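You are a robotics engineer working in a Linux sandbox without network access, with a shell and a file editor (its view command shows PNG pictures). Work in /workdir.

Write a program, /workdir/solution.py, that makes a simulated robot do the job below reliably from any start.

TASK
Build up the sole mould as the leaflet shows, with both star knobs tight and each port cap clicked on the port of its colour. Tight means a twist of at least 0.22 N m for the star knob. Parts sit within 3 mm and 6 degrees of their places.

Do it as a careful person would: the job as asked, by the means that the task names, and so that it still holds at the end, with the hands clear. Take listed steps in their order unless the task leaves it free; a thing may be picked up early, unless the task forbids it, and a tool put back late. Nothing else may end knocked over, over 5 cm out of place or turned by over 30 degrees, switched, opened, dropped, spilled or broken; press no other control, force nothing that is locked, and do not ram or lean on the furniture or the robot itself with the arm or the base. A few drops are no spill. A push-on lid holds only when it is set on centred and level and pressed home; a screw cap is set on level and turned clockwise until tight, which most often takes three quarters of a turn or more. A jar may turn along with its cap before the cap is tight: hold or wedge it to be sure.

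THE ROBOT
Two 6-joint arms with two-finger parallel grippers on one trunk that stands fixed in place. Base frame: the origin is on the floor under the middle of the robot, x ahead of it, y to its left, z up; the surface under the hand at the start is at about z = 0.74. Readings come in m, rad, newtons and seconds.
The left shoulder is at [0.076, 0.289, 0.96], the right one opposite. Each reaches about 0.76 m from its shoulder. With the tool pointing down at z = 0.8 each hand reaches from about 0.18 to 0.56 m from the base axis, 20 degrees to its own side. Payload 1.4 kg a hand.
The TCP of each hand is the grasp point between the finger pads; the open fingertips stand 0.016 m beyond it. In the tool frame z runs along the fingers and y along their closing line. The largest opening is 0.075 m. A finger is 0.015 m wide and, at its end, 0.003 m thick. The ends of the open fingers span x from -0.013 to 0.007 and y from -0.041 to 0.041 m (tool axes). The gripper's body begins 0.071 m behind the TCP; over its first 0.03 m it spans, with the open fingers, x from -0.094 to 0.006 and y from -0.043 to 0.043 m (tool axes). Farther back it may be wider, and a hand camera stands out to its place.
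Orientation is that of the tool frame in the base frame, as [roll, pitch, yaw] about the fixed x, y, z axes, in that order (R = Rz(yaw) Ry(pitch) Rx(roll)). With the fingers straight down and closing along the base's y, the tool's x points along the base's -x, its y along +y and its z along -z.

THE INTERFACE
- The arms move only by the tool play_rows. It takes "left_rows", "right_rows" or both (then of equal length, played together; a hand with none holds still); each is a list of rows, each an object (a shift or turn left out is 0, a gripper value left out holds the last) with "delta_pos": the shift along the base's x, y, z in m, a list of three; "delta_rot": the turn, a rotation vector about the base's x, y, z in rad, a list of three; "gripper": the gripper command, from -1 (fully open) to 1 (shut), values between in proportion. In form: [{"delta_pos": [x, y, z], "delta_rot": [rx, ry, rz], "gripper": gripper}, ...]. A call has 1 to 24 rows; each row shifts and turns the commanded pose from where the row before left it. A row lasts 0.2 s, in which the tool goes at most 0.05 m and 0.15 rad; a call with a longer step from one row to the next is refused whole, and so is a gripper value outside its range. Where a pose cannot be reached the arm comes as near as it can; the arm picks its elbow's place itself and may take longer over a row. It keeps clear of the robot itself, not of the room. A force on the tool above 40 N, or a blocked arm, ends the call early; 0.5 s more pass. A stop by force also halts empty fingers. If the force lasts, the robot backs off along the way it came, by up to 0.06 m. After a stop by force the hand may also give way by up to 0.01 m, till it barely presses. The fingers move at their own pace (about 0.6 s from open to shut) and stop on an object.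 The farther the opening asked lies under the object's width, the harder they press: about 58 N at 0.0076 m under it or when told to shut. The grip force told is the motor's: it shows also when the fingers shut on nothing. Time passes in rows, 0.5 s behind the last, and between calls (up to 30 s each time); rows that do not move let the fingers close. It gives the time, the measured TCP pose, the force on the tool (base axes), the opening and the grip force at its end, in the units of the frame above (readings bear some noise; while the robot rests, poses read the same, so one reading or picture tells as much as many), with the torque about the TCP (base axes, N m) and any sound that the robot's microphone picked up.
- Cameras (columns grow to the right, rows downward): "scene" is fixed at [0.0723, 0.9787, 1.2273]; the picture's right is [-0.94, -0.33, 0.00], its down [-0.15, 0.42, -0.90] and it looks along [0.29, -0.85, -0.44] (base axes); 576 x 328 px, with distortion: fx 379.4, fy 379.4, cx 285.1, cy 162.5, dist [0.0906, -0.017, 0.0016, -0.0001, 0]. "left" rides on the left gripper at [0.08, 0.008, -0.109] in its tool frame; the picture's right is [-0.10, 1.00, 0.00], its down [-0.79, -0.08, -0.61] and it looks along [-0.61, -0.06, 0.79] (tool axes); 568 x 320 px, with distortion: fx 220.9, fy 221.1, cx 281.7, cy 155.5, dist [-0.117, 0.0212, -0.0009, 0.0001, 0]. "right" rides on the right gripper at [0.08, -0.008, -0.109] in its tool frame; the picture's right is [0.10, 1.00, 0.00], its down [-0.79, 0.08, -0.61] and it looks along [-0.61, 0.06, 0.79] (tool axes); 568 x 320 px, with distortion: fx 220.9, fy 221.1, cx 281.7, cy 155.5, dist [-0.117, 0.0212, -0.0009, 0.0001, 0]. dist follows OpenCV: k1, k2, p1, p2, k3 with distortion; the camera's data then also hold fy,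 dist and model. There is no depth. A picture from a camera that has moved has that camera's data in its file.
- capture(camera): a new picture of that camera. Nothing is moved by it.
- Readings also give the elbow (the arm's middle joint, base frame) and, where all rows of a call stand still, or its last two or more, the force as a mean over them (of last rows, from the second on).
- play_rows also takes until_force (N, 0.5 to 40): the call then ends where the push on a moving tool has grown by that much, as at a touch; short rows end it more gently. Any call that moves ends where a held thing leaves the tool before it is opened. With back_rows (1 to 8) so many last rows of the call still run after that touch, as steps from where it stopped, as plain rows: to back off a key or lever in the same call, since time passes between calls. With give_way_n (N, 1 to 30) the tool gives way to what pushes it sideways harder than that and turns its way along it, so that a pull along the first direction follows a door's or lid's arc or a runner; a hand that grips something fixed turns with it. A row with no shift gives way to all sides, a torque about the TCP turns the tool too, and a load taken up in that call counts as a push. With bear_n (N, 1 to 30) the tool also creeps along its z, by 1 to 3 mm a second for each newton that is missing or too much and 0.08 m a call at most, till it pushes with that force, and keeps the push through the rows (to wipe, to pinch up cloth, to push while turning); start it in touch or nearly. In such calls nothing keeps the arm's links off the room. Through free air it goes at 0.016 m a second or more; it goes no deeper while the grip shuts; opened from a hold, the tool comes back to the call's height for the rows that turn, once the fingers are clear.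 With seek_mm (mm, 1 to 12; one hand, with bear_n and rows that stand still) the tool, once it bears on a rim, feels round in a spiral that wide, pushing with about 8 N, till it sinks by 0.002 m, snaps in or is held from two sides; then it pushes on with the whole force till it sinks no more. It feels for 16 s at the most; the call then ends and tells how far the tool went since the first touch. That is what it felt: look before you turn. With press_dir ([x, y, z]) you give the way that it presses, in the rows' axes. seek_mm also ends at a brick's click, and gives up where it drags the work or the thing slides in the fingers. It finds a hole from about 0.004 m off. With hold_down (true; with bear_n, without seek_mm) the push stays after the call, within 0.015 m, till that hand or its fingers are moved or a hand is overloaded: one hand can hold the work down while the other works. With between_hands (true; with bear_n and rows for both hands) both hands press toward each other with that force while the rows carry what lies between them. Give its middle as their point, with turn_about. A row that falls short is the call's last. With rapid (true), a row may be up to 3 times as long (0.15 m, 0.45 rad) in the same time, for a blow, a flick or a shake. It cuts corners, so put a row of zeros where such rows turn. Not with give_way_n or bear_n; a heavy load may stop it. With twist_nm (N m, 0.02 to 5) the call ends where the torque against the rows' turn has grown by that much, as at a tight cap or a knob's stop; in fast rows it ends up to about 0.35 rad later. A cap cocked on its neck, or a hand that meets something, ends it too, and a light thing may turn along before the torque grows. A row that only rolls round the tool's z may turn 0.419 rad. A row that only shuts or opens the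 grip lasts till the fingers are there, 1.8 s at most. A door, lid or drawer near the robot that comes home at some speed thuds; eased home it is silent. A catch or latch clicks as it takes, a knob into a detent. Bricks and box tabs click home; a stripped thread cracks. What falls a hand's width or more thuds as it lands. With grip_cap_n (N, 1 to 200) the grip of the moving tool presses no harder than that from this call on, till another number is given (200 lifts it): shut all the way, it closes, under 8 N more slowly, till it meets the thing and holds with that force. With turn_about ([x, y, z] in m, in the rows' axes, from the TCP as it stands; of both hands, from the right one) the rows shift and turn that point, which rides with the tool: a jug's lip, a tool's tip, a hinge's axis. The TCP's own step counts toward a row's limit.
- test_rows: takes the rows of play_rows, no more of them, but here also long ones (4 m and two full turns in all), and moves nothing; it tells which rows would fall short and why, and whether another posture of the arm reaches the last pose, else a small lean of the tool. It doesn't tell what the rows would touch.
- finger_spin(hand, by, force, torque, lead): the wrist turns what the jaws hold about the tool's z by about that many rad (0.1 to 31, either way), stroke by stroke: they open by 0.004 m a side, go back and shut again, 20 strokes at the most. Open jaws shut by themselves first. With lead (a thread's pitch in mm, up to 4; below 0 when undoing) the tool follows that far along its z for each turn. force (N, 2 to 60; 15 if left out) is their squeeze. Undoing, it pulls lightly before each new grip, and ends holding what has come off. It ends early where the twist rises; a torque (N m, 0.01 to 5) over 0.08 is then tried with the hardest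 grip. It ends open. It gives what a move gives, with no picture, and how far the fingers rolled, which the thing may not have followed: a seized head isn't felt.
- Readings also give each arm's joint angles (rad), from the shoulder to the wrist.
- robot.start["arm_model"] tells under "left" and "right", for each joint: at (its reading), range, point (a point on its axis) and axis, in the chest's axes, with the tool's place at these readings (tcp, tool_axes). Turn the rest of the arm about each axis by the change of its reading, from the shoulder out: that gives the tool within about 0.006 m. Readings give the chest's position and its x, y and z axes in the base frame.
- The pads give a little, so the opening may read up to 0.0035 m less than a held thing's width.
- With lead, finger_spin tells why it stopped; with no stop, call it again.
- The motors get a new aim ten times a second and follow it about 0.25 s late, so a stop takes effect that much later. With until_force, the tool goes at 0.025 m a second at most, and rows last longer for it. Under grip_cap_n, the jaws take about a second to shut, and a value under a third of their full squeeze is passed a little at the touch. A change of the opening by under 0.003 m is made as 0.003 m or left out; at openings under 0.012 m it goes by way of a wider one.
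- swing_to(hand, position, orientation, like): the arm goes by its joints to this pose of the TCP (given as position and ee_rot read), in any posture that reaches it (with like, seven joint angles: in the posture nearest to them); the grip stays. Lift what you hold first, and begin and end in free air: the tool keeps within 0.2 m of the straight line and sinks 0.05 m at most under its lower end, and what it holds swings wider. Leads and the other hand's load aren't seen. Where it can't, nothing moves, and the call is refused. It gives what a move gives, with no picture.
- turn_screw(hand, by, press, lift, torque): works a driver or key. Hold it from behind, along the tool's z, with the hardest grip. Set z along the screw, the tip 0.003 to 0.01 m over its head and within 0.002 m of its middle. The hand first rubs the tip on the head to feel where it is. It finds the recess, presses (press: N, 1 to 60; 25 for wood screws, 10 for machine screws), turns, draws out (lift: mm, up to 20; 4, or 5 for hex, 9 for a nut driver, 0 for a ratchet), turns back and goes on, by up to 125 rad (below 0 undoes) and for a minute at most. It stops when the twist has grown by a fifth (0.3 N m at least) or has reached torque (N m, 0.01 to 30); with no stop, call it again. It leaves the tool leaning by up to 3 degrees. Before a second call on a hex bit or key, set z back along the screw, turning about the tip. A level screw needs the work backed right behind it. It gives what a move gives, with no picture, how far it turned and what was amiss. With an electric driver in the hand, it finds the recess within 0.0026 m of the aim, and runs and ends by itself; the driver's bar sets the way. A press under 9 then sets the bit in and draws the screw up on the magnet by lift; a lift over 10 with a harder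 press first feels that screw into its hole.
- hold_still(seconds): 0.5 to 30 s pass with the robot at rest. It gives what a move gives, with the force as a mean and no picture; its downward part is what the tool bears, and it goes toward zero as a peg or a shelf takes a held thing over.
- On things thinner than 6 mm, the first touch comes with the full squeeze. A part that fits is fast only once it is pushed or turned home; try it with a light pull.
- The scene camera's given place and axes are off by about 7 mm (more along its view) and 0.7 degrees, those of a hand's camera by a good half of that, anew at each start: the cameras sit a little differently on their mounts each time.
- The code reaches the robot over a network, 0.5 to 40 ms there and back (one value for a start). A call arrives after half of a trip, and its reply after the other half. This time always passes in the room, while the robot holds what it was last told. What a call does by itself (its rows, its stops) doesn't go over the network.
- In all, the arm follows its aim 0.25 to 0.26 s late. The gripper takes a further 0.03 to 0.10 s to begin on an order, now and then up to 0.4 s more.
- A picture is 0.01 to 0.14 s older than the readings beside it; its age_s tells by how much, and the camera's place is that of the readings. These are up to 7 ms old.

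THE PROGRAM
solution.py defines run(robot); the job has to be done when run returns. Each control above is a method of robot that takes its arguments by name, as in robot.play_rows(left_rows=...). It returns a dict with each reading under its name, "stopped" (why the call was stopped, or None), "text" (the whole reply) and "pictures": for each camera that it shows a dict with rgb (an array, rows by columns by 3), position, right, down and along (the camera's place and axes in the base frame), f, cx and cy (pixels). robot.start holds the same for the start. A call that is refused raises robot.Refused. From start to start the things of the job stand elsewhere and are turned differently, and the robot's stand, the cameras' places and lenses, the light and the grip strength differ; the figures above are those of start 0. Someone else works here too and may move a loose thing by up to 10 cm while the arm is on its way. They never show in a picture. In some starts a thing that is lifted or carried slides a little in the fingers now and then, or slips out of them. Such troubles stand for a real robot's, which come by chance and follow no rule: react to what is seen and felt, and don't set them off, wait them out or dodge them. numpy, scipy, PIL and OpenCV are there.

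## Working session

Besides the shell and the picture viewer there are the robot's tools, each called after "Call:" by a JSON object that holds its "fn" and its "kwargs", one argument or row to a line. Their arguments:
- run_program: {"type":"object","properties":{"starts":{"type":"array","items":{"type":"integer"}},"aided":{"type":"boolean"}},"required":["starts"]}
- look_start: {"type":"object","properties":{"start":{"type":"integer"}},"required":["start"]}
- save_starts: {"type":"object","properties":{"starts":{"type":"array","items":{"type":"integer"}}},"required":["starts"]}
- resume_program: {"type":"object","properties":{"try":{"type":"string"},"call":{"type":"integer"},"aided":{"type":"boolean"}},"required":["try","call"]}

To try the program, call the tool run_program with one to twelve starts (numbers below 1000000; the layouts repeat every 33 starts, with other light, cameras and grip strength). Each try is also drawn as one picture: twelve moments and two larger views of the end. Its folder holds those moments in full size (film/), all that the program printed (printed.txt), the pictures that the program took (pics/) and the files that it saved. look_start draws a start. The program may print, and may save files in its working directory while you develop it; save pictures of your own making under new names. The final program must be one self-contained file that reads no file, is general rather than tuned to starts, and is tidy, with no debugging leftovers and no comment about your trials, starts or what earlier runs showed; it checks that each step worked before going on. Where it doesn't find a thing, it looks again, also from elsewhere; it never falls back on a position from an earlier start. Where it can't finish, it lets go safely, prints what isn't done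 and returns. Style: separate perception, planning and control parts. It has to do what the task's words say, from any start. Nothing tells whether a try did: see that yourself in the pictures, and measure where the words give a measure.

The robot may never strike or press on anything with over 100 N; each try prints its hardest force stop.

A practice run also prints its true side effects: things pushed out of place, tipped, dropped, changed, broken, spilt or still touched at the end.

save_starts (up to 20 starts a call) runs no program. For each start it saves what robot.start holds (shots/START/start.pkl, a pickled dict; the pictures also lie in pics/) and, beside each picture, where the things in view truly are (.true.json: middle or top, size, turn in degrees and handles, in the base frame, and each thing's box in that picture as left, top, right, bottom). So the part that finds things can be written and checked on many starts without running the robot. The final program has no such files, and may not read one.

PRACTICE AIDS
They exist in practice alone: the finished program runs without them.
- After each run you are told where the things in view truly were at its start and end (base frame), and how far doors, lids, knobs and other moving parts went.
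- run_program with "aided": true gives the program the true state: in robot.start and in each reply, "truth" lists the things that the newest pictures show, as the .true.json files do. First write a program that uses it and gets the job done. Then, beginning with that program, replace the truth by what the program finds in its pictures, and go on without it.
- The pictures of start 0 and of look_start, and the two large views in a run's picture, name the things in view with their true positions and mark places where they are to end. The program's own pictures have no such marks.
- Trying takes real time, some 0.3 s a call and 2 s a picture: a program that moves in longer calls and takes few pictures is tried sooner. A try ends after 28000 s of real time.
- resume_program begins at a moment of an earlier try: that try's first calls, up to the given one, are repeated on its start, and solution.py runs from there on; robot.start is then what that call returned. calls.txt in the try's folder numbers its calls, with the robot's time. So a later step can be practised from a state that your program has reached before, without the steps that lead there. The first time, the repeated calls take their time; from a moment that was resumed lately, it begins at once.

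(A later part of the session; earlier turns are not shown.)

```bash
cd /workdir && cat src/h_job.py
```

```text
# ======================================================================================
# The job
# ======================================================================================

# Tool poses (x, y, z, yaw, tilt) from which each hand surveys the table; the last one is its place of rest.
SURVEY = {
    'right': [(.30, -.22, .90, 0, -15), (.38, -.22, .90, 0, -10), (.46, -.22, .90, 0, 0), (.54, -.20, .90, 0, 18),
              (.48, -.05, .90, 0, 18), (.39, -.05, .90, 0, 0), (.31, -.04, .90, 0, -15), (.32, .07, .94, 30, 12),
              (.40, .04, .92, 100, 10), (.33, .0, .95, 110, 0), (.42, -.12, .92, 90, -10), (.40, -.16, .90, -80, -10),
              (.30, -.44, .95, -30, 0)],
    'left': [(.30, .14, .93, 0, -15), (.40, .14, .93, 0, -3), (.50, .14, .92, 0, 15), (.42, .08, .92, 60, -5),
             (.51, .30, .92, 0, 10), (.40, .30, .96, 0, -4), (.30, .32, .93, 0, -15), (.38, .30, .92, 80, -10),
             (.30, .50, .93, 0, -10), (.39, .50, .93, 0, 0), (.48, .50, .92, 0, 15), (.42, .42, .92, -70, -5),
             (.34, .30, .93, -60, -10), (.28, .52, .95, 35, 0)],
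}
# Where a part is aimed, relative to its seat, in one try after another.
AIMS = np.vstack([np.zeros((2, 2)), circle(0, 0, 1.8, 6)[[0, 3, 1, 4, 2, 5]], circle(0, 0, 3.4, 2)]) * MM
GRAVITY = 9.81
SNAG = 11 * MM       # a part that stops higher than this on its way down to the table has met something
KNOB_PITCH = 1.25 * MM
FREE_TURNS = 5.795   # a knob that has just taken its thread is that far from its collar
TURN_LAG = 1 * DEG   # the wrist stays this far behind its aim
KNOB_TORQUE = .5     # N m; the leaflet asks for 0.22 at least
CAP_PUSHES = range(6, 39, 4)
# After the steps of one kind, a light part that lies loose in its seat is looked at again.
REVIEWS = {'pin': 'vent', 'knob': 'sprue', 'blue cap': 'sprue'}


def survey_pose(x, y, z, yaw, tilt):
    return tool_pose((x, y, z), yaw * DEG, tilt * DEG)


def show(d):
    return (d * [1e3, 1e3, 1e3, 57.3, 57.3, 57.3]).round(1)


class Lost(Trouble):
    """A thing is nowhere to be seen."""


FAULTS = (Trouble, ArithmeticError, LookupError, ValueError, cv2.error)     # an unusable picture can cause any of them


class Job:
    def __init__(self, robot):
        start = robot.start
        mounts = {hand: inv(read_pose(start, hand)) @ picture_pose(start['pictures'][hand]) for hand in HANDS}
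        calibration = Calibration({hand: Linkage(hand, start['chest position']) for hand in HANDS}, mounts)
        self.scene = Scene(calibration, [step.kind for step in STEPS])
        self.arms = {hand: Arm(robot, hand, calibration) for hand in HANDS}
        self.working, self.disturbed, self.to_do, self.done = None, False, list(STEPS), defaultdict(list)

    def note(self, *words):
        print(*words)

    def keep(self, *things):
        pass

    # ---- getting about and looking -----------------------------------------------------------

    def survey(self):
        """Pictures the whole table, calibrates the arms from those pictures and finds the parts."""
        views = []
        self.arms['right'].follow([self.arms['right'].linkage.angles(survey_pose(*SURVEY['right'][-1]))])
        for rise in (0, .03):
            for hand, arm in self.arms.items():
                for place in SURVEY[hand]:
                    arm.follow([arm.linkage.raised(arm.linkage.angles(survey_pose(*place)), rise)])
                    views.append(arm.look())
            if self.scene.calibrate(views):
                break
        else:
            raise Lost('the mould base is not to be seen')
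        self.scene.search(views)
        self.keep('survey', None, views, None)
        for part in self.scene.parts:
            if part.missing:
                self.note('missing', part.name)
                self.follow_hints(part)

    def travel(self, hand, T, opening=None):
        """Takes an arm to a pose over everything, after the other arm has gone to rest."""
        if self.working not in (None, hand):
            self.rest()
        self.working, arm, part = hand, self.arms[hand], self.held_by(hand)
        points = [gripper_skin(round(width, 3)) for width in (arm.width, opening) if width is not None]
        if part:
            radius, corners = part.kind.radius, part.kind.corners
            inner = grid_points(-radius, radius, -radius, radius, .012, corners[:, 2].min())
            inner = inner[part.kind.shape.solids.distance(inner) < 8 * MM]
            points.append(apply(part.grasp.held, np.vstack([corners, inner])))
        for clearance in (CLEARANCE, 4 * CLEARANCE):
            up, onward = Planner(self.scene).way(hand, arm.posture, arm.posture_for(T), np.vstack(points), clearance)
            try:
                if opening is not None and opening > arm.width + 3 * MM and up:
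                    arm.follow(up)
                    up = []
                return arm.follow(up + onward, .6 if part or clearance > CLEARANCE else 1., opening)
            except Blocked:
                self.note('blocked')
                if clearance > CLEARANCE:
                    raise

    def held_by(self, hand):
        return next((part for part in self.scene.parts if part.hand == hand), None)

    def rest(self):
        if self.working:
            self.travel(self.working, survey_pose(*SURVEY[self.working][-1]))
        self.working = None

    def look(self, hand):
        view, part = self.arms[hand].look(), self.held_by(hand)
        self.scene.locate([view])
        held = part.kind.shape.solids.placed(view.tool @ part.grasp.held, 2 * MM) if part else Solids([])
        view.base = self.scene.follow(view, held)
        return view

    def close_views(self, point, count, distance, before=(), axis=np.zeros(3)):
        """Adds to some pictures of a place more from near by and from other sides, by choice along an axis."""
        options, views = Planner(self.scene).viewpoints(point, distance), list(before)

        def cost(option):
            strain, hand, T, way = option
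            alike = sum(3 * max(0, 1 - norm(way - unit(view.camera[:3, 3] - point))) for view in views)
            journey = .5 * (hand != self.working)
            journey += .1 * norm(self.scene.calibration.angles(hand, T) - self.arms[hand].posture)
            return strain + alike + journey + (np.arccos(way[2]) / DEG - 38) ** 2 / 300 - 4 * abs(way @ axis)

        for _ in range(count if options else 0):
            _, hand, T, _ = min(options, key=cost)
            self.travel(hand, T, OPEN)
            views.append(self.look(hand))
        self.scene.locate(views)
        return views

    def overview(self):
        views = []
        for hand in sorted(HANDS, key=lambda hand: hand != self.working):
            for place in SURVEY[hand]:
                self.travel(hand, survey_pose(*place), OPEN)
                views.append(self.look(hand))
        self.scene.locate(views)
        return views

    # ---- finding a part ------------------------------------------------------------------------

    def inspect(self, part, spot, yaw=None):
        """Looks closely for a part at a spot, and takes its pose from there. Tells whether it is there."""
        kind, scene, last, views, axis = part.kind, self.scene, [part.pose] * part.loose, [], np.zeros(3)
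        for count in (2, 1, 1):
            views = self.close_views(spot, count, max(.175, 2 * kind.radius), views, axis)
            finds = [scene.examine(views, part, spot, yaw if kind.symmetry == 1 else None, Relief(scene.fixtures()))]
            racked = [T for T in scene.rack_places(part.name) if norm((T[:3, 3] - spot)[:2]) < 15 * MM]
            finds += [scene.confirm(views, part, T, doubt_about(T, kind.middle, (2, 2, .5), (1, 1, 2)))
                      for T in last + racked]
            finds = [find for find in finds if find and not scene.taken(kind, find.pose, part)]
            find = max(finds, key=lambda find: find.score, default=None)
            self.note('  inspect', part.name, [f'{f.share:.2f}' for f in finds], find and
                      f'paint {find.paint:.2f} ends {find.ends:.1f} lean {lean_of(find.pose) / DEG:.0f} {(apply(find.pose, kind.middle) - spot) * 1e3}')
            self.keep('inspect', part.name, views, find.pose if find else shift(*spot))
            hopeless = not find or not kind.accepts(find, -.15)
            if hopeless or kind.accepts(find, .05) and (not kind.ends or find.ends > .7):
                break
            axis = find.pose[:3, 2] * bool(kind.ends)
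        part.pose = None
        if find and kind.accepts(find):
            part.lay(find.pose)
        for other in list(scene.gone(views)):
            if other is not part:
                self.note('  gone', other.name)
                other.pose, self.disturbed = None, True
        return part.loose

    def follow_hints(self, part):
        hints = self.scene.hints.get(part.name, [])
        while hints:
            if self.inspect(part, *hints.pop(0)):
                return True
        return False

    def take_stock(self):
        """Looks over the whole table for parts that have been moved, so that nothing runs into them."""
        self.note('take stock')
        views = self.overview()
        for part in list(self.scene.gone(views)):
            self.note('  gone', part.name)
            part.pose = None
        self.scene.search(views)
        self.keep('overview', 'pin', views, None)
        self.disturbed, self.scene.snags = False, []

    def locate(self, part, step):
        """Finds where a part is now: where it was last, on its seat, near its last place, or anywhere on the table."""
        scene = self.scene

        def check():
            return part.loose and self.inspect(part, part.spot, yaw_of(part.pose)) or self.follow_hints(part)

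        home = apply(scene.base @ step.seat, part.kind.middle)
        if part.spot is not None and norm((part.spot - home)[:2]) < 15 * MM and step.kind != 'knob':
            height = self.view_seat(part, step, step.seat)
            if height is not None:
                if not step.fastened:
                    self.check_seat(part, step, step.seat, height)
                return
        if check():
            return
        for distance in (.22, .28) if part.spot is not None else ():
            (x, y, _), reach = part.spot, .65 * distance
            views = self.close_views(part.spot, 4, distance)
            self.keep('near', part.name, views, shift(*part.spot))
            scene.search(views, (x - reach, x + reach, y - reach, y + reach), part)
            if check():
                return
        for _ in range(2):
            views = self.overview()
            self.keep('overview', part.name, views, None)
            scene.search(views, wanted=part)
            if check():
                return
            scene.voids.clear()
        raise Lost(f'the {part.name} is not to be seen')

    # ---- taking and setting down -----------------------------------------------------------------

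    def grip(self, part, hand, T, grasp):
        arm, kind = self.arms[hand], part.kind
        self.travel(hand, shift(z=HOVER) @ T @ grasp.tool, grasp.opening)
        view = self.look(hand)
        for height_doubt in (.3, 1.5):
            find = self.scene.confirm([view], part, T, doubt_about(T, kind.middle, (1, 1, height_doubt), (.3, .3, 1)))
            self.note('  before', f'{find.share:.2f} paint {find.paint:.2f}', show(difference(find.pose, T)))
            self.keep('before', part.name, [view], find.pose)
            if kind.accepts(find, -.12) or find.share > .75:
                break
        else:
            self.scene.mishaps.append(T @ grasp.tool)
            raise Trouble(f'the {part.name} is no longer there')
        goal = find.pose @ grasp.tool
        arm.line(shift(z=14 * MM) @ goal)
        arm.line(shift(z=3 * MM) @ goal, 5 * MM)
        arm.settle(goal, .7 * MM)
        self.note('  at grasp', show(difference(goal, arm.tool)))
        held = inv(arm.tool) @ find.pose
        if norm(difference(goal, arm.tool)[:3]) > 4 * MM or not -6 * MM < arm.close() - grasp.width < 5 * MM:
            self.note('  missed', arm.width)
            self.scene.mishaps.append(goal)
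            self.scene.voids += [apply(find.pose, kind.middle)] * (arm.width < 3 * MM)
            arm.open(grasp.opening)
            arm.line(shift(z=HOVER) @ goal)
            raise Trouble(f'the fingers missed the {part.name}')
        self.note('  width', arm.width, grasp.width)
        part.hand, part.grasp = hand, grasp._replace(tool=inv(shift(y=-(held @ grasp.contact)[1, 3]) @ held))
        part.down = -arm.tool[2, :3]
        arm.hold(kind.mass)

    def pick_up(self, part):
        arm = self.arms[part.hand]
        arm.bear(shift(z=HOVER) @ arm.tool, -part.kind.mass * GRAVITY, stride=8 * MM)
        self.check_grasp(part, (1, .5, .5), (1.5, 2, 3))

    def check_grasp(self, part, mm=(.5, .3, .5), degrees=(.5, 1, 1)):
        """Looks how a part sits between the fingers. Gives the base's pose as the same picture shows it.

        What looks like a slide has to show against a second background too.
        """
        arm, views, doubt = self.arms[part.hand], [self.look(part.hand)], spread(np.array(mm), np.array(degrees))
        steady, slid = self.scene.in_hand(views, part, doubt)
        if slid and not part.kind.mass:
            T = arm.tool
            arm.lift(20 * MM)
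            views.append(self.look(part.hand))
            arm.line(T, 7 * MM)
            steady, slid = self.scene.in_hand(views, part, doubt)
        find, view = slid or steady, views[0]
        self.note('  in hand', len(views), 'SLID' if slid else '', f'{find.share:.2f} p{find.paint:.2f} e{find.ends:.1f}', show(difference(find.pose @ part.grasp.contact, part.grasp.held @ part.grasp.contact)),
                  'base', None if view.base is None else show(difference(view.base, self.scene.base))[:3])
        self.keep('hand', part.name, views, view.tool @ find.pose)
        part.grasp, part.down = part.grasp._replace(tool=inv(find.pose)), -view.tool[2, :3]
        return self.scene.base if view.base is None else view.base

    def correct_grasp(self, part, rise):
        """Takes note that a held part is higher than it looks: it is nearer to the camera, along the same ray."""
        tool, T = self.arms[part.hand].tool, self.held_pose(part)
        ray = apply(T, part.kind.middle) - (tool @ self.scene.calibration.mount(part.hand))[:3, 3]
        part.grasp = part.grasp._replace(tool=inv(shift(*ray * rise / min(ray[2], -.6 * norm(ray))) @ T) @ tool)

    def held_pose(self, part):
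        return self.arms[part.hand].tool @ part.grasp.held

    def let_go(self, part, pressing=False):
        """Opens the fingers and lifts them clear, as a rule after taking the strain out of the arm.

        Fingers that keep pressing open just a little before they rise, lest their tips scrape what lies below.
        """
        arm = self.arms[part.hand]
        if not pressing:
< truncated lines 301-328 >
...at(corners) - corners[:, 2]).max()) @ T
        self.arms[part.hand].lower(T @ part.grasp.tool, apply(T, part.kind.middle), lambda height: 0)
        self.let_go(part)

    def free_hand(self, part):
        """Puts a part on a free spot, or else on whatever lies below. If it has slipped out, takes note of where."""
        arm = self.arms[part.hand]
        for way in (self.set_aside, self.set_aside, self.set_below):
            if part.hand and arm.holds:
                with contextlib.suppress(Trouble):
                    way(part)
        if part.hand:
            spot = apply(self.held_pose(part), part.kind.middle)
            part.pose, part.hand, part.spot = None, None, np.r_[spot[:2], self.scene.relief().at(spot) + .01]
            arm.open(arm.width + 12 * MM)
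            arm.lift(20 * MM)

    # ---- fitting a part ----------------------------------------------------------------------------

    def insert(self, part, step, seat):
        """Brings a held part onto its seat, given in the base's frame. Tells whether it went there."""
        arm, scene, heavy = self.arms[part.hand], self.scene, part.kind.mass > 0
        self.travel(part.hand, shift(z=step.hover) @ scene.base @ seat @ part.grasp.tool)
        self.check_grasp(part)
        entered = 0
        for aim in AIMS:
            arm.line(shift(z=step.entry + 8 * MM) @ scene.base @ seat @ part.grasp.tool, 5 * MM)
            seen = self.check_grasp(part) @ seat
            T = shift(*apply(turn(2, yaw_of(arm.tool)), (*aim, 0))) @ seen
            above = shift(z=step.entry + 2.5 * MM) @ T @ part.grasp.tool
            if arm.settle(above, .4 * MM, 4) > 4 * MM:
                self.note('  stuck over seat', show(difference(arm.tool, above)))
                break
            self.note('  over seat', show(difference(self.held_pose(part), shift(z=step.entry) @ T)))
            arm.snapped = False
            height = arm.lower(T @ part.grasp.tool, apply(T, part.kind.middle),
                               lambda height: 0 if height < 0 else 2 if heavy else 4,
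                               step.engaged - 2 * MM if heavy else step.release or -np.inf)
            if part.name == 'knob':
                fitted = self.start_thread(part, shift(z=height) @ T)
            elif part.name.endswith('cap'):
                fitted = height < step.engaged and self.click_on(part, T)
            else:
                fitted = height < step.engaged and (not heavy or self.work_down(part, step, seen))
            if fitted and part.name == 'collar':
                arm.rub(T @ part.grasp.tool, apply(T, part.kind.middle))
            self.note('  fitted', fitted, round(height * 1e3, 1))
            if fitted:
                return True
            arm.bear(shift(z=step.entry + 5 * MM) @ T @ part.grasp.tool, stride=5 * MM)
            entered += height < step.engaged
            if entered > 2:
                break
            if height > step.engaged and not heavy and 3 * MM < abs(step.entry - MM - height) < 8 * MM:
                self.note('  corrected')
                self.correct_grasp(part, .7 * (step.entry - MM - height))
        arm.bear(shift(z=step.hover) @ scene.base @ seat @ part.grasp.tool, stride=5 * MM)
        scene.mishaps.append(scene.base @ seat @ part.grasp.tool)
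        return False

    def work_down(self, part, step, T):
        """Takes a ring or the plate down its pins; a ring is kept to the outside. Tells whether it lies flat."""
        arm, outward = self.arms[part.hand], T[:3, 1] * np.sign(step.seat[1, 3])
        for _ in range(4):
            arm.stir(T @ part.grasp.tool, apply(T, part.kind.middle), 2 * outward)
            self.check_grasp(part)
            held = self.held_pose(part)
            height = (apply(held, part.kind.middle) - apply(T, part.kind.middle))[2]
            self.note('  worked down', round(height * 1e3, 1), show(difference(held, T)))
            if height < 2.5 * MM and lean_of(held) < 1.8 * DEG:
                return True
            arm.bear(shift(z=min(height + 10 * MM, step.engaged - 3 * MM)) @ T @ part.grasp.tool)
        return False

    def click_on(self, part, T):
        """Pushes a cap home until it is heard to snap. Tells whether it is fast."""
        arm, at = self.arms[part.hand], apply(T, part.kind.middle)
        for push in CAP_PUSHES:
            if arm.snapped or arm.bear(shift(z=-MM) @ T @ part.grasp.tool, push, at):
                break
            self.note(f'    push {push}', arm.snapped, arm.reply[part.hand + '_wrist_force'], show(difference(self.held_pose(part), T)))
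        return arm.snapped or arm.is_held_down()

    def start_thread(self, part, T):
        """Turns a knob that stands on its stud, and tells by a light pull whether the thread has taken."""
        arm = self.arms[part.hand]
        angles = np.arange(STROKE_STEP, FIRST_TURN, STROKE_STEP)
        arm.sweep([T @ shift(z=-2 * MM) @ turn(2, -angle) @ part.grasp.tool for angle in angles], 3.)
        return arm.is_held_down()

    def press(self, part, seat, height):
        """Pushes a part that stands too high down with the fingertips."""
        top = apply(self.scene.base @ seat, (0, 0, part.kind.corners[:, 2].max()))
        hand, T = Planner(self.scene, part).poke(top, part.kind.bore)
        arm = self.arms[hand]
        self.travel(hand, shift(z=height + 25 * MM) @ T, part.kind.bore)
        self.look(hand)
        arm.line(shift(z=height + 6 * MM) @ T, 5 * MM)
        arm.settle(shift(z=height + 4 * MM) @ T)
        arm.lower(T, top, lambda height: 10 * (height > 0))
        arm.bear(shift(z=25 * MM) @ T, stride=8 * MM)

    def view_seat(self, part, step, seat):
        """Looks from several sides for a part on or over its seat. Gives its height there, or None."""
        kind, scene = part.kind, self.scene
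        part.lay(shift(z=step.entry) @ scene.base @ seat)
        views = [self.look(self.working)]
        for count, least in zip((1, 2), (.4, .25) if kind.paint == 'steel' else (.6, .45)):
            views = self.close_views(apply(scene.base @ seat, kind.middle), count, max(.175, 2 * kind.radius), views)
            find, height = scene.on_seat(views, part, seat, step.entry)
            self.note('  on seat', len(views), f'{find.share:.2f} paint {find.paint:.2f} ends {find.ends:.1f} height {height * 1e3:.1f}')
            self.keep('seated', part.name, views, find.pose)
            if find.share > least and height < step.play:
                break
        if find.share < (least if height < step.play else .45) or find.ends < -.7:
            return None
        part.lay(find.pose)
        return height

    def check_seat(self, part, step, seat, height):
        """Takes a part that was seen at some height over its seat for seated, if need be after pressing it home."""
        for _ in range(0 if part.kind.mass else 2):
            if height is not None and height > step.play and lean_of(part.pose) < 12 * DEG:
                self.press(part, seat, height)
                height = self.view_seat(part, step, seat)
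        if height is not None and height < step.play:
            part.seat = seat

    def choose(self, step):
        """Of several like parts, the one that lies as far to the left as this seat does among theirs."""
        parts = [p for p in self.scene.parts if p.name == step.kind and p.seat is None]
        seats = [s for s in STEPS if s.kind == step.kind][-len(parts):]
        seats.sort(key=lambda s: (self.scene.base @ s.seat)[1, 3])
        parts.sort(key=lambda p: 0 if p.spot is None else p.spot[1])
        return next(part for part, other in zip(parts, seats) if other is step)

    def take(self, part, step):
        """Grips a part as the best route to its seat requires. Gives that route."""
        for tight in (False, True):
            route = Route(Planner(self.scene, part, tight), part, step)
            cost, hand, T, grasp = route.pick()
            if np.isfinite(cost):
                break
        else:
            raise Trouble(f'no way to take the {part.name} to its seat')
        self.note(part.name, hand, f'tight {tight} cost {cost:.1f} tilt {np.arccos(-(T @ grasp.tool)[2, 2]) / DEG:.0f} touch {grasp.touch * 1e3}')
        self.grip(part, hand, T, grasp)
        return route

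    def secure(self, part, step):
        """Moves a part that could roll off the table to a safer spot."""
        with contextlib.suppress(*FAULTS):
            if self.inspect(part, part.spot) and self.scene.is_precarious(part):
                self.take(part, step)
                self.pick_up(part)
        if part.hand:
            self.free_hand(part)

    def carry(self, part, step):
        """Takes a part one stage on its way: onto its seat, or to a spot where it can be taken better."""
        route, offset = self.take(part, step), difference(part.pose, self.scene.base @ step.seat)[:3]
        on_seat = norm(offset[:2]) < 5 * MM and offset[2] < step.entry + 4 * MM
        if step.fastened and on_seat and self.arms[part.hand].is_held_down():
            return self.leave_fastened(part, step, np.clip(offset[2], 0, step.entry))
        self.pick_up(part)
        at_seat, T = route.put(part.hand, part.grasp)
        if not at_seat:
            return self.set_down(part, T)
        seat = step.seat @ inv(route.seat) @ T
        if not self.insert(part, step, seat):
            raise Trouble(f'the {part.name} does not go in')
        if part.name == 'knob':
            return self.leave_fastened(part, step, step.entry)
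        self.let_go(part, pressing=part.name == 'collar')
        return self.check_seat(part, step, seat, self.view_seat(part, step, seat))

    def leave_fastened(self, part, step, height):
        """Lets go of a part that has held against a pull. A knob may be that high up its stud."""
        self.let_go(part)
        part.seat = shift(z=height * (part.name == 'knob')) @ step.seat

    def install(self, part, step):
        """Seats a part, in as many stages and tries as it takes."""
        self.scene.mishaps, self.scene.voids = [], []
        for _ in range(12):
            try:
                if part.hand:
                    self.free_hand(part)
                self.locate(part, step)
                if part.seat is None and (self.disturbed or self.scene.snags):
                    self.take_stock()
                elif part.seat is None:
                    self.carry(part, step)
            except Lost:
                raise
            except FAULTS as fault:
                print(f'Trying anew: {fault}.')
            if part.seat is not None:
                return
        raise Trouble(f'the {part.name} does not go onto its seat')

    def review(self, part, step):
        """Looks again at a part that was seated, and seats it anew if it has been disturbed."""
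        part.lay(self.scene.pose_of(part))
        part.seat = None
        self.install(part, step)

    # ---- clamping ----------------------------------------------------------------------------------

    def turn_knob(self, part, turns):
        """Gives a knob some clockwise turns, stroke by stroke. Tells whether it got tight before that."""
        hand, first, span = Planner(self.scene, part).stroke(part.kind, self.scene.base @ part.seat)
        arm, opening, left, tight = self.arms[hand], part.kind.grips[0][1] + GAP, 2 * np.pi * turns, False
        self.travel(hand, shift(z=HOVER) @ self.scene.base @ part.seat @ first, opening)
        seen = self.look(hand).base
        base = self.scene.base if seen is None else seen
        while left > 0 and not tight:
            angle = min(span, left + TURN_LAG)
            rows = int(np.ceil(angle / STROKE_STEP - 1e-6))
            stroke = [base @ part.seat @ turn(2, -a) @ first for a in np.linspace(0, angle, 1 + rows)]
            arm.line(shift(z=3 * MM) @ stroke[0])
            arm.settle(stroke[0], .7 * MM)
            if abs(arm.close() - part.kind.grips[0][1]) > 6 * MM:
                arm.open(opening)
                break
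            turned, tight = arm.twist(stroke[1:], KNOB_TORQUE)
            self.note('  stroke', round(turned / DEG), tight, arm.width, arm.reply[hand + '_moment'][2])
            left = left - max(turned, STROKE_STEP) if angle == span else 0
            part.seat = shift(z=-turned / (2 * np.pi) * KNOB_PITCH) @ part.seat
            arm.bear(arm.tool)
            arm.open(opening)
            if left > 0 and not tight:
                arm.follow([arm.posture_for(shift(z=3 * MM) @ T) for T in stroke[::-1]])
        arm.withdraw(HOVER)
        return tight

    def screw_down(self, part, step, turns=None):
        """Gives a knob some turns, or else makes it tight. After a failure it is looked at and tried anew."""
        for _ in range(4):
            with contextlib.suppress(Trouble):
                tight = self.turn_knob(part, turns or 8)
                height = part.seat[2, 3] - step.seat[2, 3]
                self.note('knob', tight, round(height * 1e3, 1))
                if (height < step.entry - (turns - 1) * KNOB_PITCH) if turns else tight and height < step.play:
                    return
            self.review(part, step)
        raise Trouble('a knob does not get tight')

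    def clamp(self, heel, toe):
        """Tightens the knobs, each given with its step, in turn.

        A single knob levers the plate's far end up, and the loose sprue bush with it. So the heel's knob is run down
        until it just touches, before the toe's takes any load.
        """
        self.screw_down(*heel, turns=FREE_TURNS)
        for knob in (toe, heel, toe, heel):
            self.screw_down(*knob)

    # ---- the whole job -------------------------------------------------------------------------------

    def build(self):
        self.survey()
        for part, step in zip(self.scene.parts, STEPS):
            if self.scene.is_precarious(part):
                self.secure(part, step)
        while self.to_do:
            name, done = self.to_do[0].kind, self.done
            for step in [step for step in self.to_do if step.kind == name]:
                done[name].append((self.choose(step), step))
                self.install(*done[name][-1])
            if name == 'knob':
                self.clamp(*done[name])
            for part, step in done[REVIEWS.get(name)]:
                self.review(part, step)
            del self.to_do[:len(done[name])]

    def stand_clear(self):
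        for part in self.scene.parts:
            if part.hand:
                self.free_hand(part)
        if self.working:
            self.arms[self.working].open(self.arms[self.working].width + 10 * MM)
        self.rest()


def run(robot):
    job = Job(robot)
    for stage in (job.build, job.stand_clear):
        try:
            stage()
        except (*FAULTS, robot.Refused) as fault:
            print(f'Stopped: {fault}.')
    print('Not done: ' + ', '.join(step.kind for step in job.to_do) if job.to_do else 'The mould is built up.')
```

```bash
cd /workdir && sed -n 290,332p src/h_job.py; cat src/g_control.py; cat ex5.py
```

```text
    def held_pose(self, part):
        return self.arms[part.hand].tool @ part.grasp.held

    def let_go(self, part, pressing=False):
        """Opens the fingers and lifts them clear, as a rule after taking the strain out of the arm.

        Fingers that keep pressing open just a little before they rise, lest their tips scrape what lies below.
        """
        arm = self.arms[part.hand]
        if not pressing:
            arm.bear(arm.tool, part.kind.mass * GRAVITY)
        part.lay(self.held_pose(part))
        part.hand = None
        if pressing:
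            arm.loosen(part.grasp.width + 4 * MM, 3 * MM)
        arm.open(min(part.grasp.opening, part.grasp.width + 14 * MM))
        arm.withdraw(HOVER)

    def set_down(self, part, T):
        arm, kind = self.arms[part.hand], part.kind
        self.travel(part.hand, shift(z=32 * MM) @ T @ part.grasp.tool)
        self.check_grasp(part)
        if arm.lower(T @ part.grasp.tool, apply(T, kind.middle), lambda height: height > SNAG) > SNAG:
            self.scene.snags.append(apply(T, kind.middle))
            arm.bear(shift(z=HOVER) @ T @ part.grasp.tool, stride=8 * MM)
            raise Trouble(f'something lies where the {part.name} was to be set down')
        self.let_go(part)
        pitch = min(kind.rests, key=lambda pitch: abs(pitch - lean_of(T)))
        part.lay(kind.resting(*part.spot[:2], apply(T, kind.corners)[:, 2].min(),
                              np.arctan2(-T[1, 2], -T[0, 2]) if np.sin(pitch) > .1 else yaw_of(T), pitch))

    def set_aside(self, part):
        self.set_down(part, Route(Planner(self.scene, part), part).aside(part.hand, part.grasp))

    def set_below(self, part):
        T = self.held_pose(part)
        corners = apply(T, part.kind.corners)
        T = shift(z=(self.scene.relief().at(corners) - corners[:, 2]).max()) @ T
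        self.arms[part.hand].lower(T @ part.grasp.tool, apply(T, part.kind.middle), lambda height: 0)
        self.let_go(part)

    def free_hand(self, part):


# ======================================================================================
# Control
# ======================================================================================

class Blocked(Trouble):
    """A move through free air was stopped."""


def read_pose(reply, hand):
    return pose(Rotation.from_euler('xyz', reply[hand + '_ee_rot']).as_matrix(), reply[hand + '_position'])


def picture_pose(picture):
    left, _, right = np.linalg.svd(np.array([picture['right'], picture['down'], picture['along']], float).T)
    return pose(left @ right, picture['position'])


class Arm:
    """Moves one arm in the calibrated frame.

    In free air, rows are worked out from the readings, which takes up the sag. In touch with the work
    the joints serve as springs: the arm keeps count of its aim, and the aim's lead over the readings
    both sets and tells the forces.
    """
    STIFFNESS = np.array([80., 80., 80., 10., 10., 10.])     # N m per rad
    STIRS = np.c_[circle(0, 0, 3, 8)[[0, 4, 2, 6, 1, 5, 3, 7]], np.zeros(8)]     # pushes to and fro, N

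    def __init__(self, robot, hand, calibration):
        self.robot, self.hand, self.calibration = robot, hand, calibration
        self.linkage, self.reply = calibration.linkages[hand], robot.start
        self.load, self.held_width, self.aim, self.snapped = 0., None, None, False

    def note(self, *words):
        self.robot.note(*words)

    @property
    def posture(self):
        return self.linkage.angles(read_pose(self.reply, self.hand), stretch=1.)

    @property
    def tool(self):
        return self.calibration.tool(self.hand, self.posture, self.load)

    @property
    def width(self):
        return self.reply[self.hand + '_grip_width']

    @property
    def holds(self):
        return self.held_width is not None

    def posture_for(self, T):
        q = self.calibration.angles(self.hand, T, self.load)
        if not np.isfinite(q).all():
            raise Trouble(f'out of reach for the {self.hand} arm')
        return q

    def play(self, steps, opening=None, **options):
        """Plays steps (shift, rotation vector) as rows. Tells why it stopped early, if it did."""
        rows = [{'delta_pos': (step[:3] / count).tolist(), 'delta_rot': (step[3:] / count).tolist()} for step in steps
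                for count in [1 + int(max(norm(step[:3]) / .049, norm(step[3:]) / .148))] for _ in range(count)]
        if opening is not None:
            rows[0]['gripper'] = float(1 - 2 * min(opening, OPEN) / OPEN)
        for first in range(0, len(rows), 24):
            try:
                self.reply = self.robot.play_rows(**{self.hand + '_rows': rows[first:first + 24]}, **options)
            except self.robot.Refused as refusal:
                raise Trouble(f'a move was refused: {refusal}') from refusal
            self.snapped |= any(sound in self.reply['text'].partition('heard:')[2] for sound in ('snap', 'click'))
            if self.reply['stopped']:
                self.aim = None
            self.check_hold()
            if self.reply['stopped']:
                return self.reply['stopped']
        return None

    def check_hold(self):
        if self.holds and (self.width < 2 * MM or 'left the tool' in (self.reply['stopped'] or '')):
            self.hold(None)
            raise Trouble('the part has slipped out')
        if self.holds and self.width < self.held_width - 5 * MM:
            self.hold(self.load)
            raise Trouble('the part has turned in the fingers')

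    # ---- in free air -----------------------------------------------------------------------

    def follow(self, postures, pace=1., opening=None):
        """Goes along straight lines in joint space through some postures."""
        postures, self.aim = [self.posture, *postures], None
        fine = np.vstack([np.linspace(a, b, 2 + int(norm(b - a) / .05))[:-1] for a, b in zip(postures, postures[1:])]
                         + [postures[-1]])
        moves = np.array(self.steps_between(fine))
        times = np.r_[0, np.cumsum(np.maximum(norm(moves[:, :3]) / .046, norm(moves[:, 3:]) / .14) / pace + 1e-9)]
        at = np.linspace(0, times[-1], 2 + int(times[-1]))
        timed = np.array([np.interp(at, times, column) for column in fine.T]).T
        stopped = self.play(self.steps_between(timed), opening)
        if stopped:
            raise Blocked(f'the {self.hand} arm was stopped: {stopped}')

    def steps_between(self, postures):
        poses = [self.linkage.frames(q)[-1] for q in postures]
        return [difference(b, a) for a, b in zip(poses, poses[1:])]

    def lift(self, height):
        self.follow([self.linkage.raised(self.posture, height)], .3)

    def line(self, T, stride=15 * MM):
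        """Goes straight to a pose."""
        self.aim = None
        self.bear(T, stride=stride)
        self.aim = None

    def withdraw(self, height):
        """Goes straight up, or as nearly so as the arm's reach allows."""
        try:
            self.line(shift(z=height) @ self.tool, 10 * MM)
        except Trouble:
            self.lift(height)

    def settle(self, T, tolerance=.5 * MM, tries=3):
        """Corrects the tool's place until it is near a pose; its height matters less. Gives the miss that is left."""
        misses = [np.inf, np.inf]
        for _ in range(tries + 1):
            miss = difference(T, self.tool)
            misses.append(norm(miss[:3] * (1, 1, .3)))
            stuck = misses[-1] > max(4 * MM, .8 * misses[-3])
            if misses[-1] < tolerance and norm(miss[3:]) < tolerance / .07 or stuck or len(misses) > tries + 2:
                break
            self.line(displaced(self.tool, .75 * miss))
        return misses[-1]

    # ---- in touch ----------------------------------------------------------------------------

    def wound(self, T, force, at=None):
        """The aim that holds the tool at a pose while it exerts a force at a point."""
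        q = self.posture_for(T)
        twists = self.linkage.twists(self.calibration.true_frames(self.hand, q, 0))
        return q + np.r_[force, np.cross(T[:3, 3] if at is None else at, force)] @ twists / self.STIFFNESS

    def bear(self, T, push=0., at=None, stride=3 * MM):
        """Moves the aim to a pose, and beyond it for a push; the push counts from when the arm was last free."""
        start, self.aim = self.posture if self.aim is None else self.aim, self.wound(T, (0, 0, -push), at)
        step, = self.steps_between([start, self.aim])
        count = 1 + int(max(norm(step[:3]) / stride, norm(step[3:]) / min(.08, 10 * stride)))
        return self.play([step / count] * count)

    def lower(self, T, at, force, floor=-np.inf):
        """Lowers the tool towards a pose, or to a floor above it. Gives the height that is left, measured at a point.

        While it sticks it pushes harder, up to the force that a function allows at that height.
        """
        point, push = apply(inv(T), at), 0
        height = apply(self.tool, point)[2] - at[2]
        while height > floor + MM:
            stopped = self.bear(shift(z=max(height - 7 * MM, floor - MM, -3 * MM)) @ T, push, at)
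            before, height = height, apply(self.tool, point)[2] - at[2]
            self.note(f'    lower {push:.0f} N', show(difference(self.tool @ shift(*point), T @ shift(*point))), stopped or self.exerts(at)[2].round(1))
            if stopped or before - height < MM and push >= force(height):
                break
            push += (2 + push / 4) * (before - height < MM)
        return height

    def stir(self, T, at, bias):
        """Lowers the tool to a pose while it pushes this way and that, so that no rim holds the work up.

        The pushes act at a point and lean towards a bias, which is the last of them. Where it sticks, it bears down.
        """
        point, ways = apply(inv(T), at), self.STIRS
        height, stalls = apply(self.tool, point)[2] - at[2], 0
        while height > MM and stalls < 4:
            drops, push = np.maximum(height - np.linspace(2, 10, len(ways)) * MM, -3 * MM), (0, 0, -2 * stalls)
            self.wind([self.wound(shift(z=z) @ T, bias + way + push, at + (0, 0, height))
                       for z, way in zip(drops, ways)])
            before, height = height, apply(self.tool, point)[2] - at[2]
            stalls += before - height < 2.5 * MM
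            self.note('    stir', show(difference(self.tool @ shift(*point), T @ shift(*point))), self.aim is not None and self.exerts(at)[:3].round(1))
        self.wind([self.wound(shift(z=height + z) @ T, force, at)
                   for z, force in ((0, 1.5 * bias), (-2 * MM, bias), (-2 * MM, 0 * bias))])

    def rub(self, T, at):
        """Pushes this way and that while it bears down lightly, so that the work drops off any small ledge."""
        self.wind([self.wound(shift(z=-2 * MM) @ T, way + (0, 0, -2), at) for way in (*self.STIRS, np.zeros(3))])

    def wind(self, aims):
        """Moves the aim through some postures, and dwells at each."""
        aims = [self.posture if self.aim is None else self.aim, *aims]
        self.aim = aims[-1]
        fine = [q for a, b in zip(aims, aims[1:]) for q in [*np.linspace(a, b, 3 + int(norm(b - a) / .2))[1:], b]]
        return self.play(self.steps_between([aims[0], *fine]))

    def sweep(self, poses, push=0., **options):
        """Moves the aim through some poses, one for each row."""
        aims = [self.posture if self.aim is None else self.aim] + [self.wound(T, (0, 0, -push)) for T in poses]
        self.aim = aims[-1]
        return self.play(self.steps_between(aims), **options)

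    def twist(self, poses, torque):
        """Turns clockwise through some poses until the torque has grown by so much. Gives the angle, and if it has."""
        before = yaw_of(self.tool)
        stopped = self.sweep(poses, 1., twist_nm=torque)
        return (before - yaw_of(self.tool) + .5) % (2 * np.pi) - .5, 'torque' in (stopped or '')

    def is_held_down(self):
        """Whether the tool stays where it is under a light pull."""
        self.bear(self.tool)
        T = self.tool
        self.bear(shift(z=6 * MM) @ T, -2.)
        risen = self.tool[2, 3] - T[2, 3]
        self.note('    pull', risen * 1e3, self.exerts(T[:3, 3])[2], self.reply[self.hand + '_wrist_force'])
        self.bear(T)
        return risen < 3.5 * MM

    def exerts(self, at):
        """The force that the tool exerts, and its moment about a point."""
        twists = self.linkage.twists(self.calibration.true_frames(self.hand, self.posture, 0))
        return np.linalg.solve((adjoint(shift(*-at)) @ twists).T, self.STIFFNESS * (self.aim - self.posture))

    # ---- fingers and camera --------------------------------------------------------------------

    def hold(self, mass):
        """Takes note of a part of that mass between the fingers, or of none."""
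        self.held_width, self.load, self.aim = None if mass is None else self.width, mass or 0., None

    def open(self, width=OPEN):
        self.hold(None)
        self.play([np.zeros(6)], width)

    def loosen(self, width, rise):
        """Opens the fingers, then takes the strain out of the arm and rises a little."""
        T, aim = self.tool, self.aim
        self.open(width)
        self.aim = aim
        self.bear(shift(z=rise) @ T)

    def close(self, force=60):
        self.play([np.zeros(6)], 0., grip_cap_n=force)
        return self.width

    def come_to_rest(self):
        """Waits until the readings stand still; the arm may still be moving when a call returns."""
        for _ in range(8):
            before = self.tool
            self.play([np.zeros(6)])
            if norm(difference(self.tool, before) * (1, 1, 1, .15, .15, .15)) < .5 * MM:
                break

    def look(self):
        self.come_to_rest()
        picture = self.robot.capture(camera=self.hand)['pictures'][self.hand]
        return View(picture, self.hand, self.posture, self.width, self.load)
from devrun import *
from kv import kept
def state(job):
    tr=job.spy.capture(camera='scene')['truth']; tr=tr['things'] if isinstance(tr,dict) else tr
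    return {t['name'].split()[0]:(*np.round(np.array(t['centre'])*1e3).astype(int).tolist(),t['yaw'],t['tilt'],*t['foot_top_z']) for t in tr if t['name'] in('sprue bush','core plate','clamp collar') and t['centre'][2]>.78}
def setup(robot,run,snap,call,k):
    job=DevJob(robot,(run,snap)); job.spy.n=call; step=STEPS[k]; part=job.choose(step)
    n,tag,name,V,T=[x for x in kept(run) if x[0]==call and x[1]=='hand'][0]; hand=V[0].hand
    part.hand=hand; part.grasp=Grasp(inv(T)@V[0].tool,np.array([3,0,13])*MM,.024,.042); part.down=-V[0].tool[2,:3]; job.working=hand; job.arms[hand].hold(0)
    seat=step.seat@turn(2,yaw_of(inv(job.scene.base)@T))
    return job,part,step,seat,hand
def main(robot,trials=30):
    job,part,step,seat,hand=setup(robot,'057_start105',855,883,12); arm=job.arms[hand]; tips=[]; g0=part.grasp
    def tip(): return round((apply(inv(job.scene.base)@arm.tool,gripper_skin(arm.width))[:,2].min()-.032)*1e3,1)
    def wrap(f):
        def g(*a,**k):
            tips.append(tip()); r=f(*a,**k); tips.append(tip()); return r
        return g
    arm.open=wrap(arm.open)
    for k in range(trials):
        ok=job.insert(part,step,seat); tips.clear()
        job.let_go(part,True); s=state(job); print(k,ok,*tips,s.get('clamp',[0]*3)[2:],s.get('sprue',[0]*3)[2:5],s['core'][:2])
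        if s.get('sprue',(0,0,0))[2]>798.5 or 'sprue' not in s: print('POP'); return
        goal=job.scene.base@seat@g0.tool; arm.line(shift(z=3*MM)@goal); arm.settle(goal,.7*MM); arm.close(); part.hand=hand; part.grasp=g0._replace(tool=inv(job.scene.base@seat)@arm.tool); arm.hold(0); job.pick_up(part)
```

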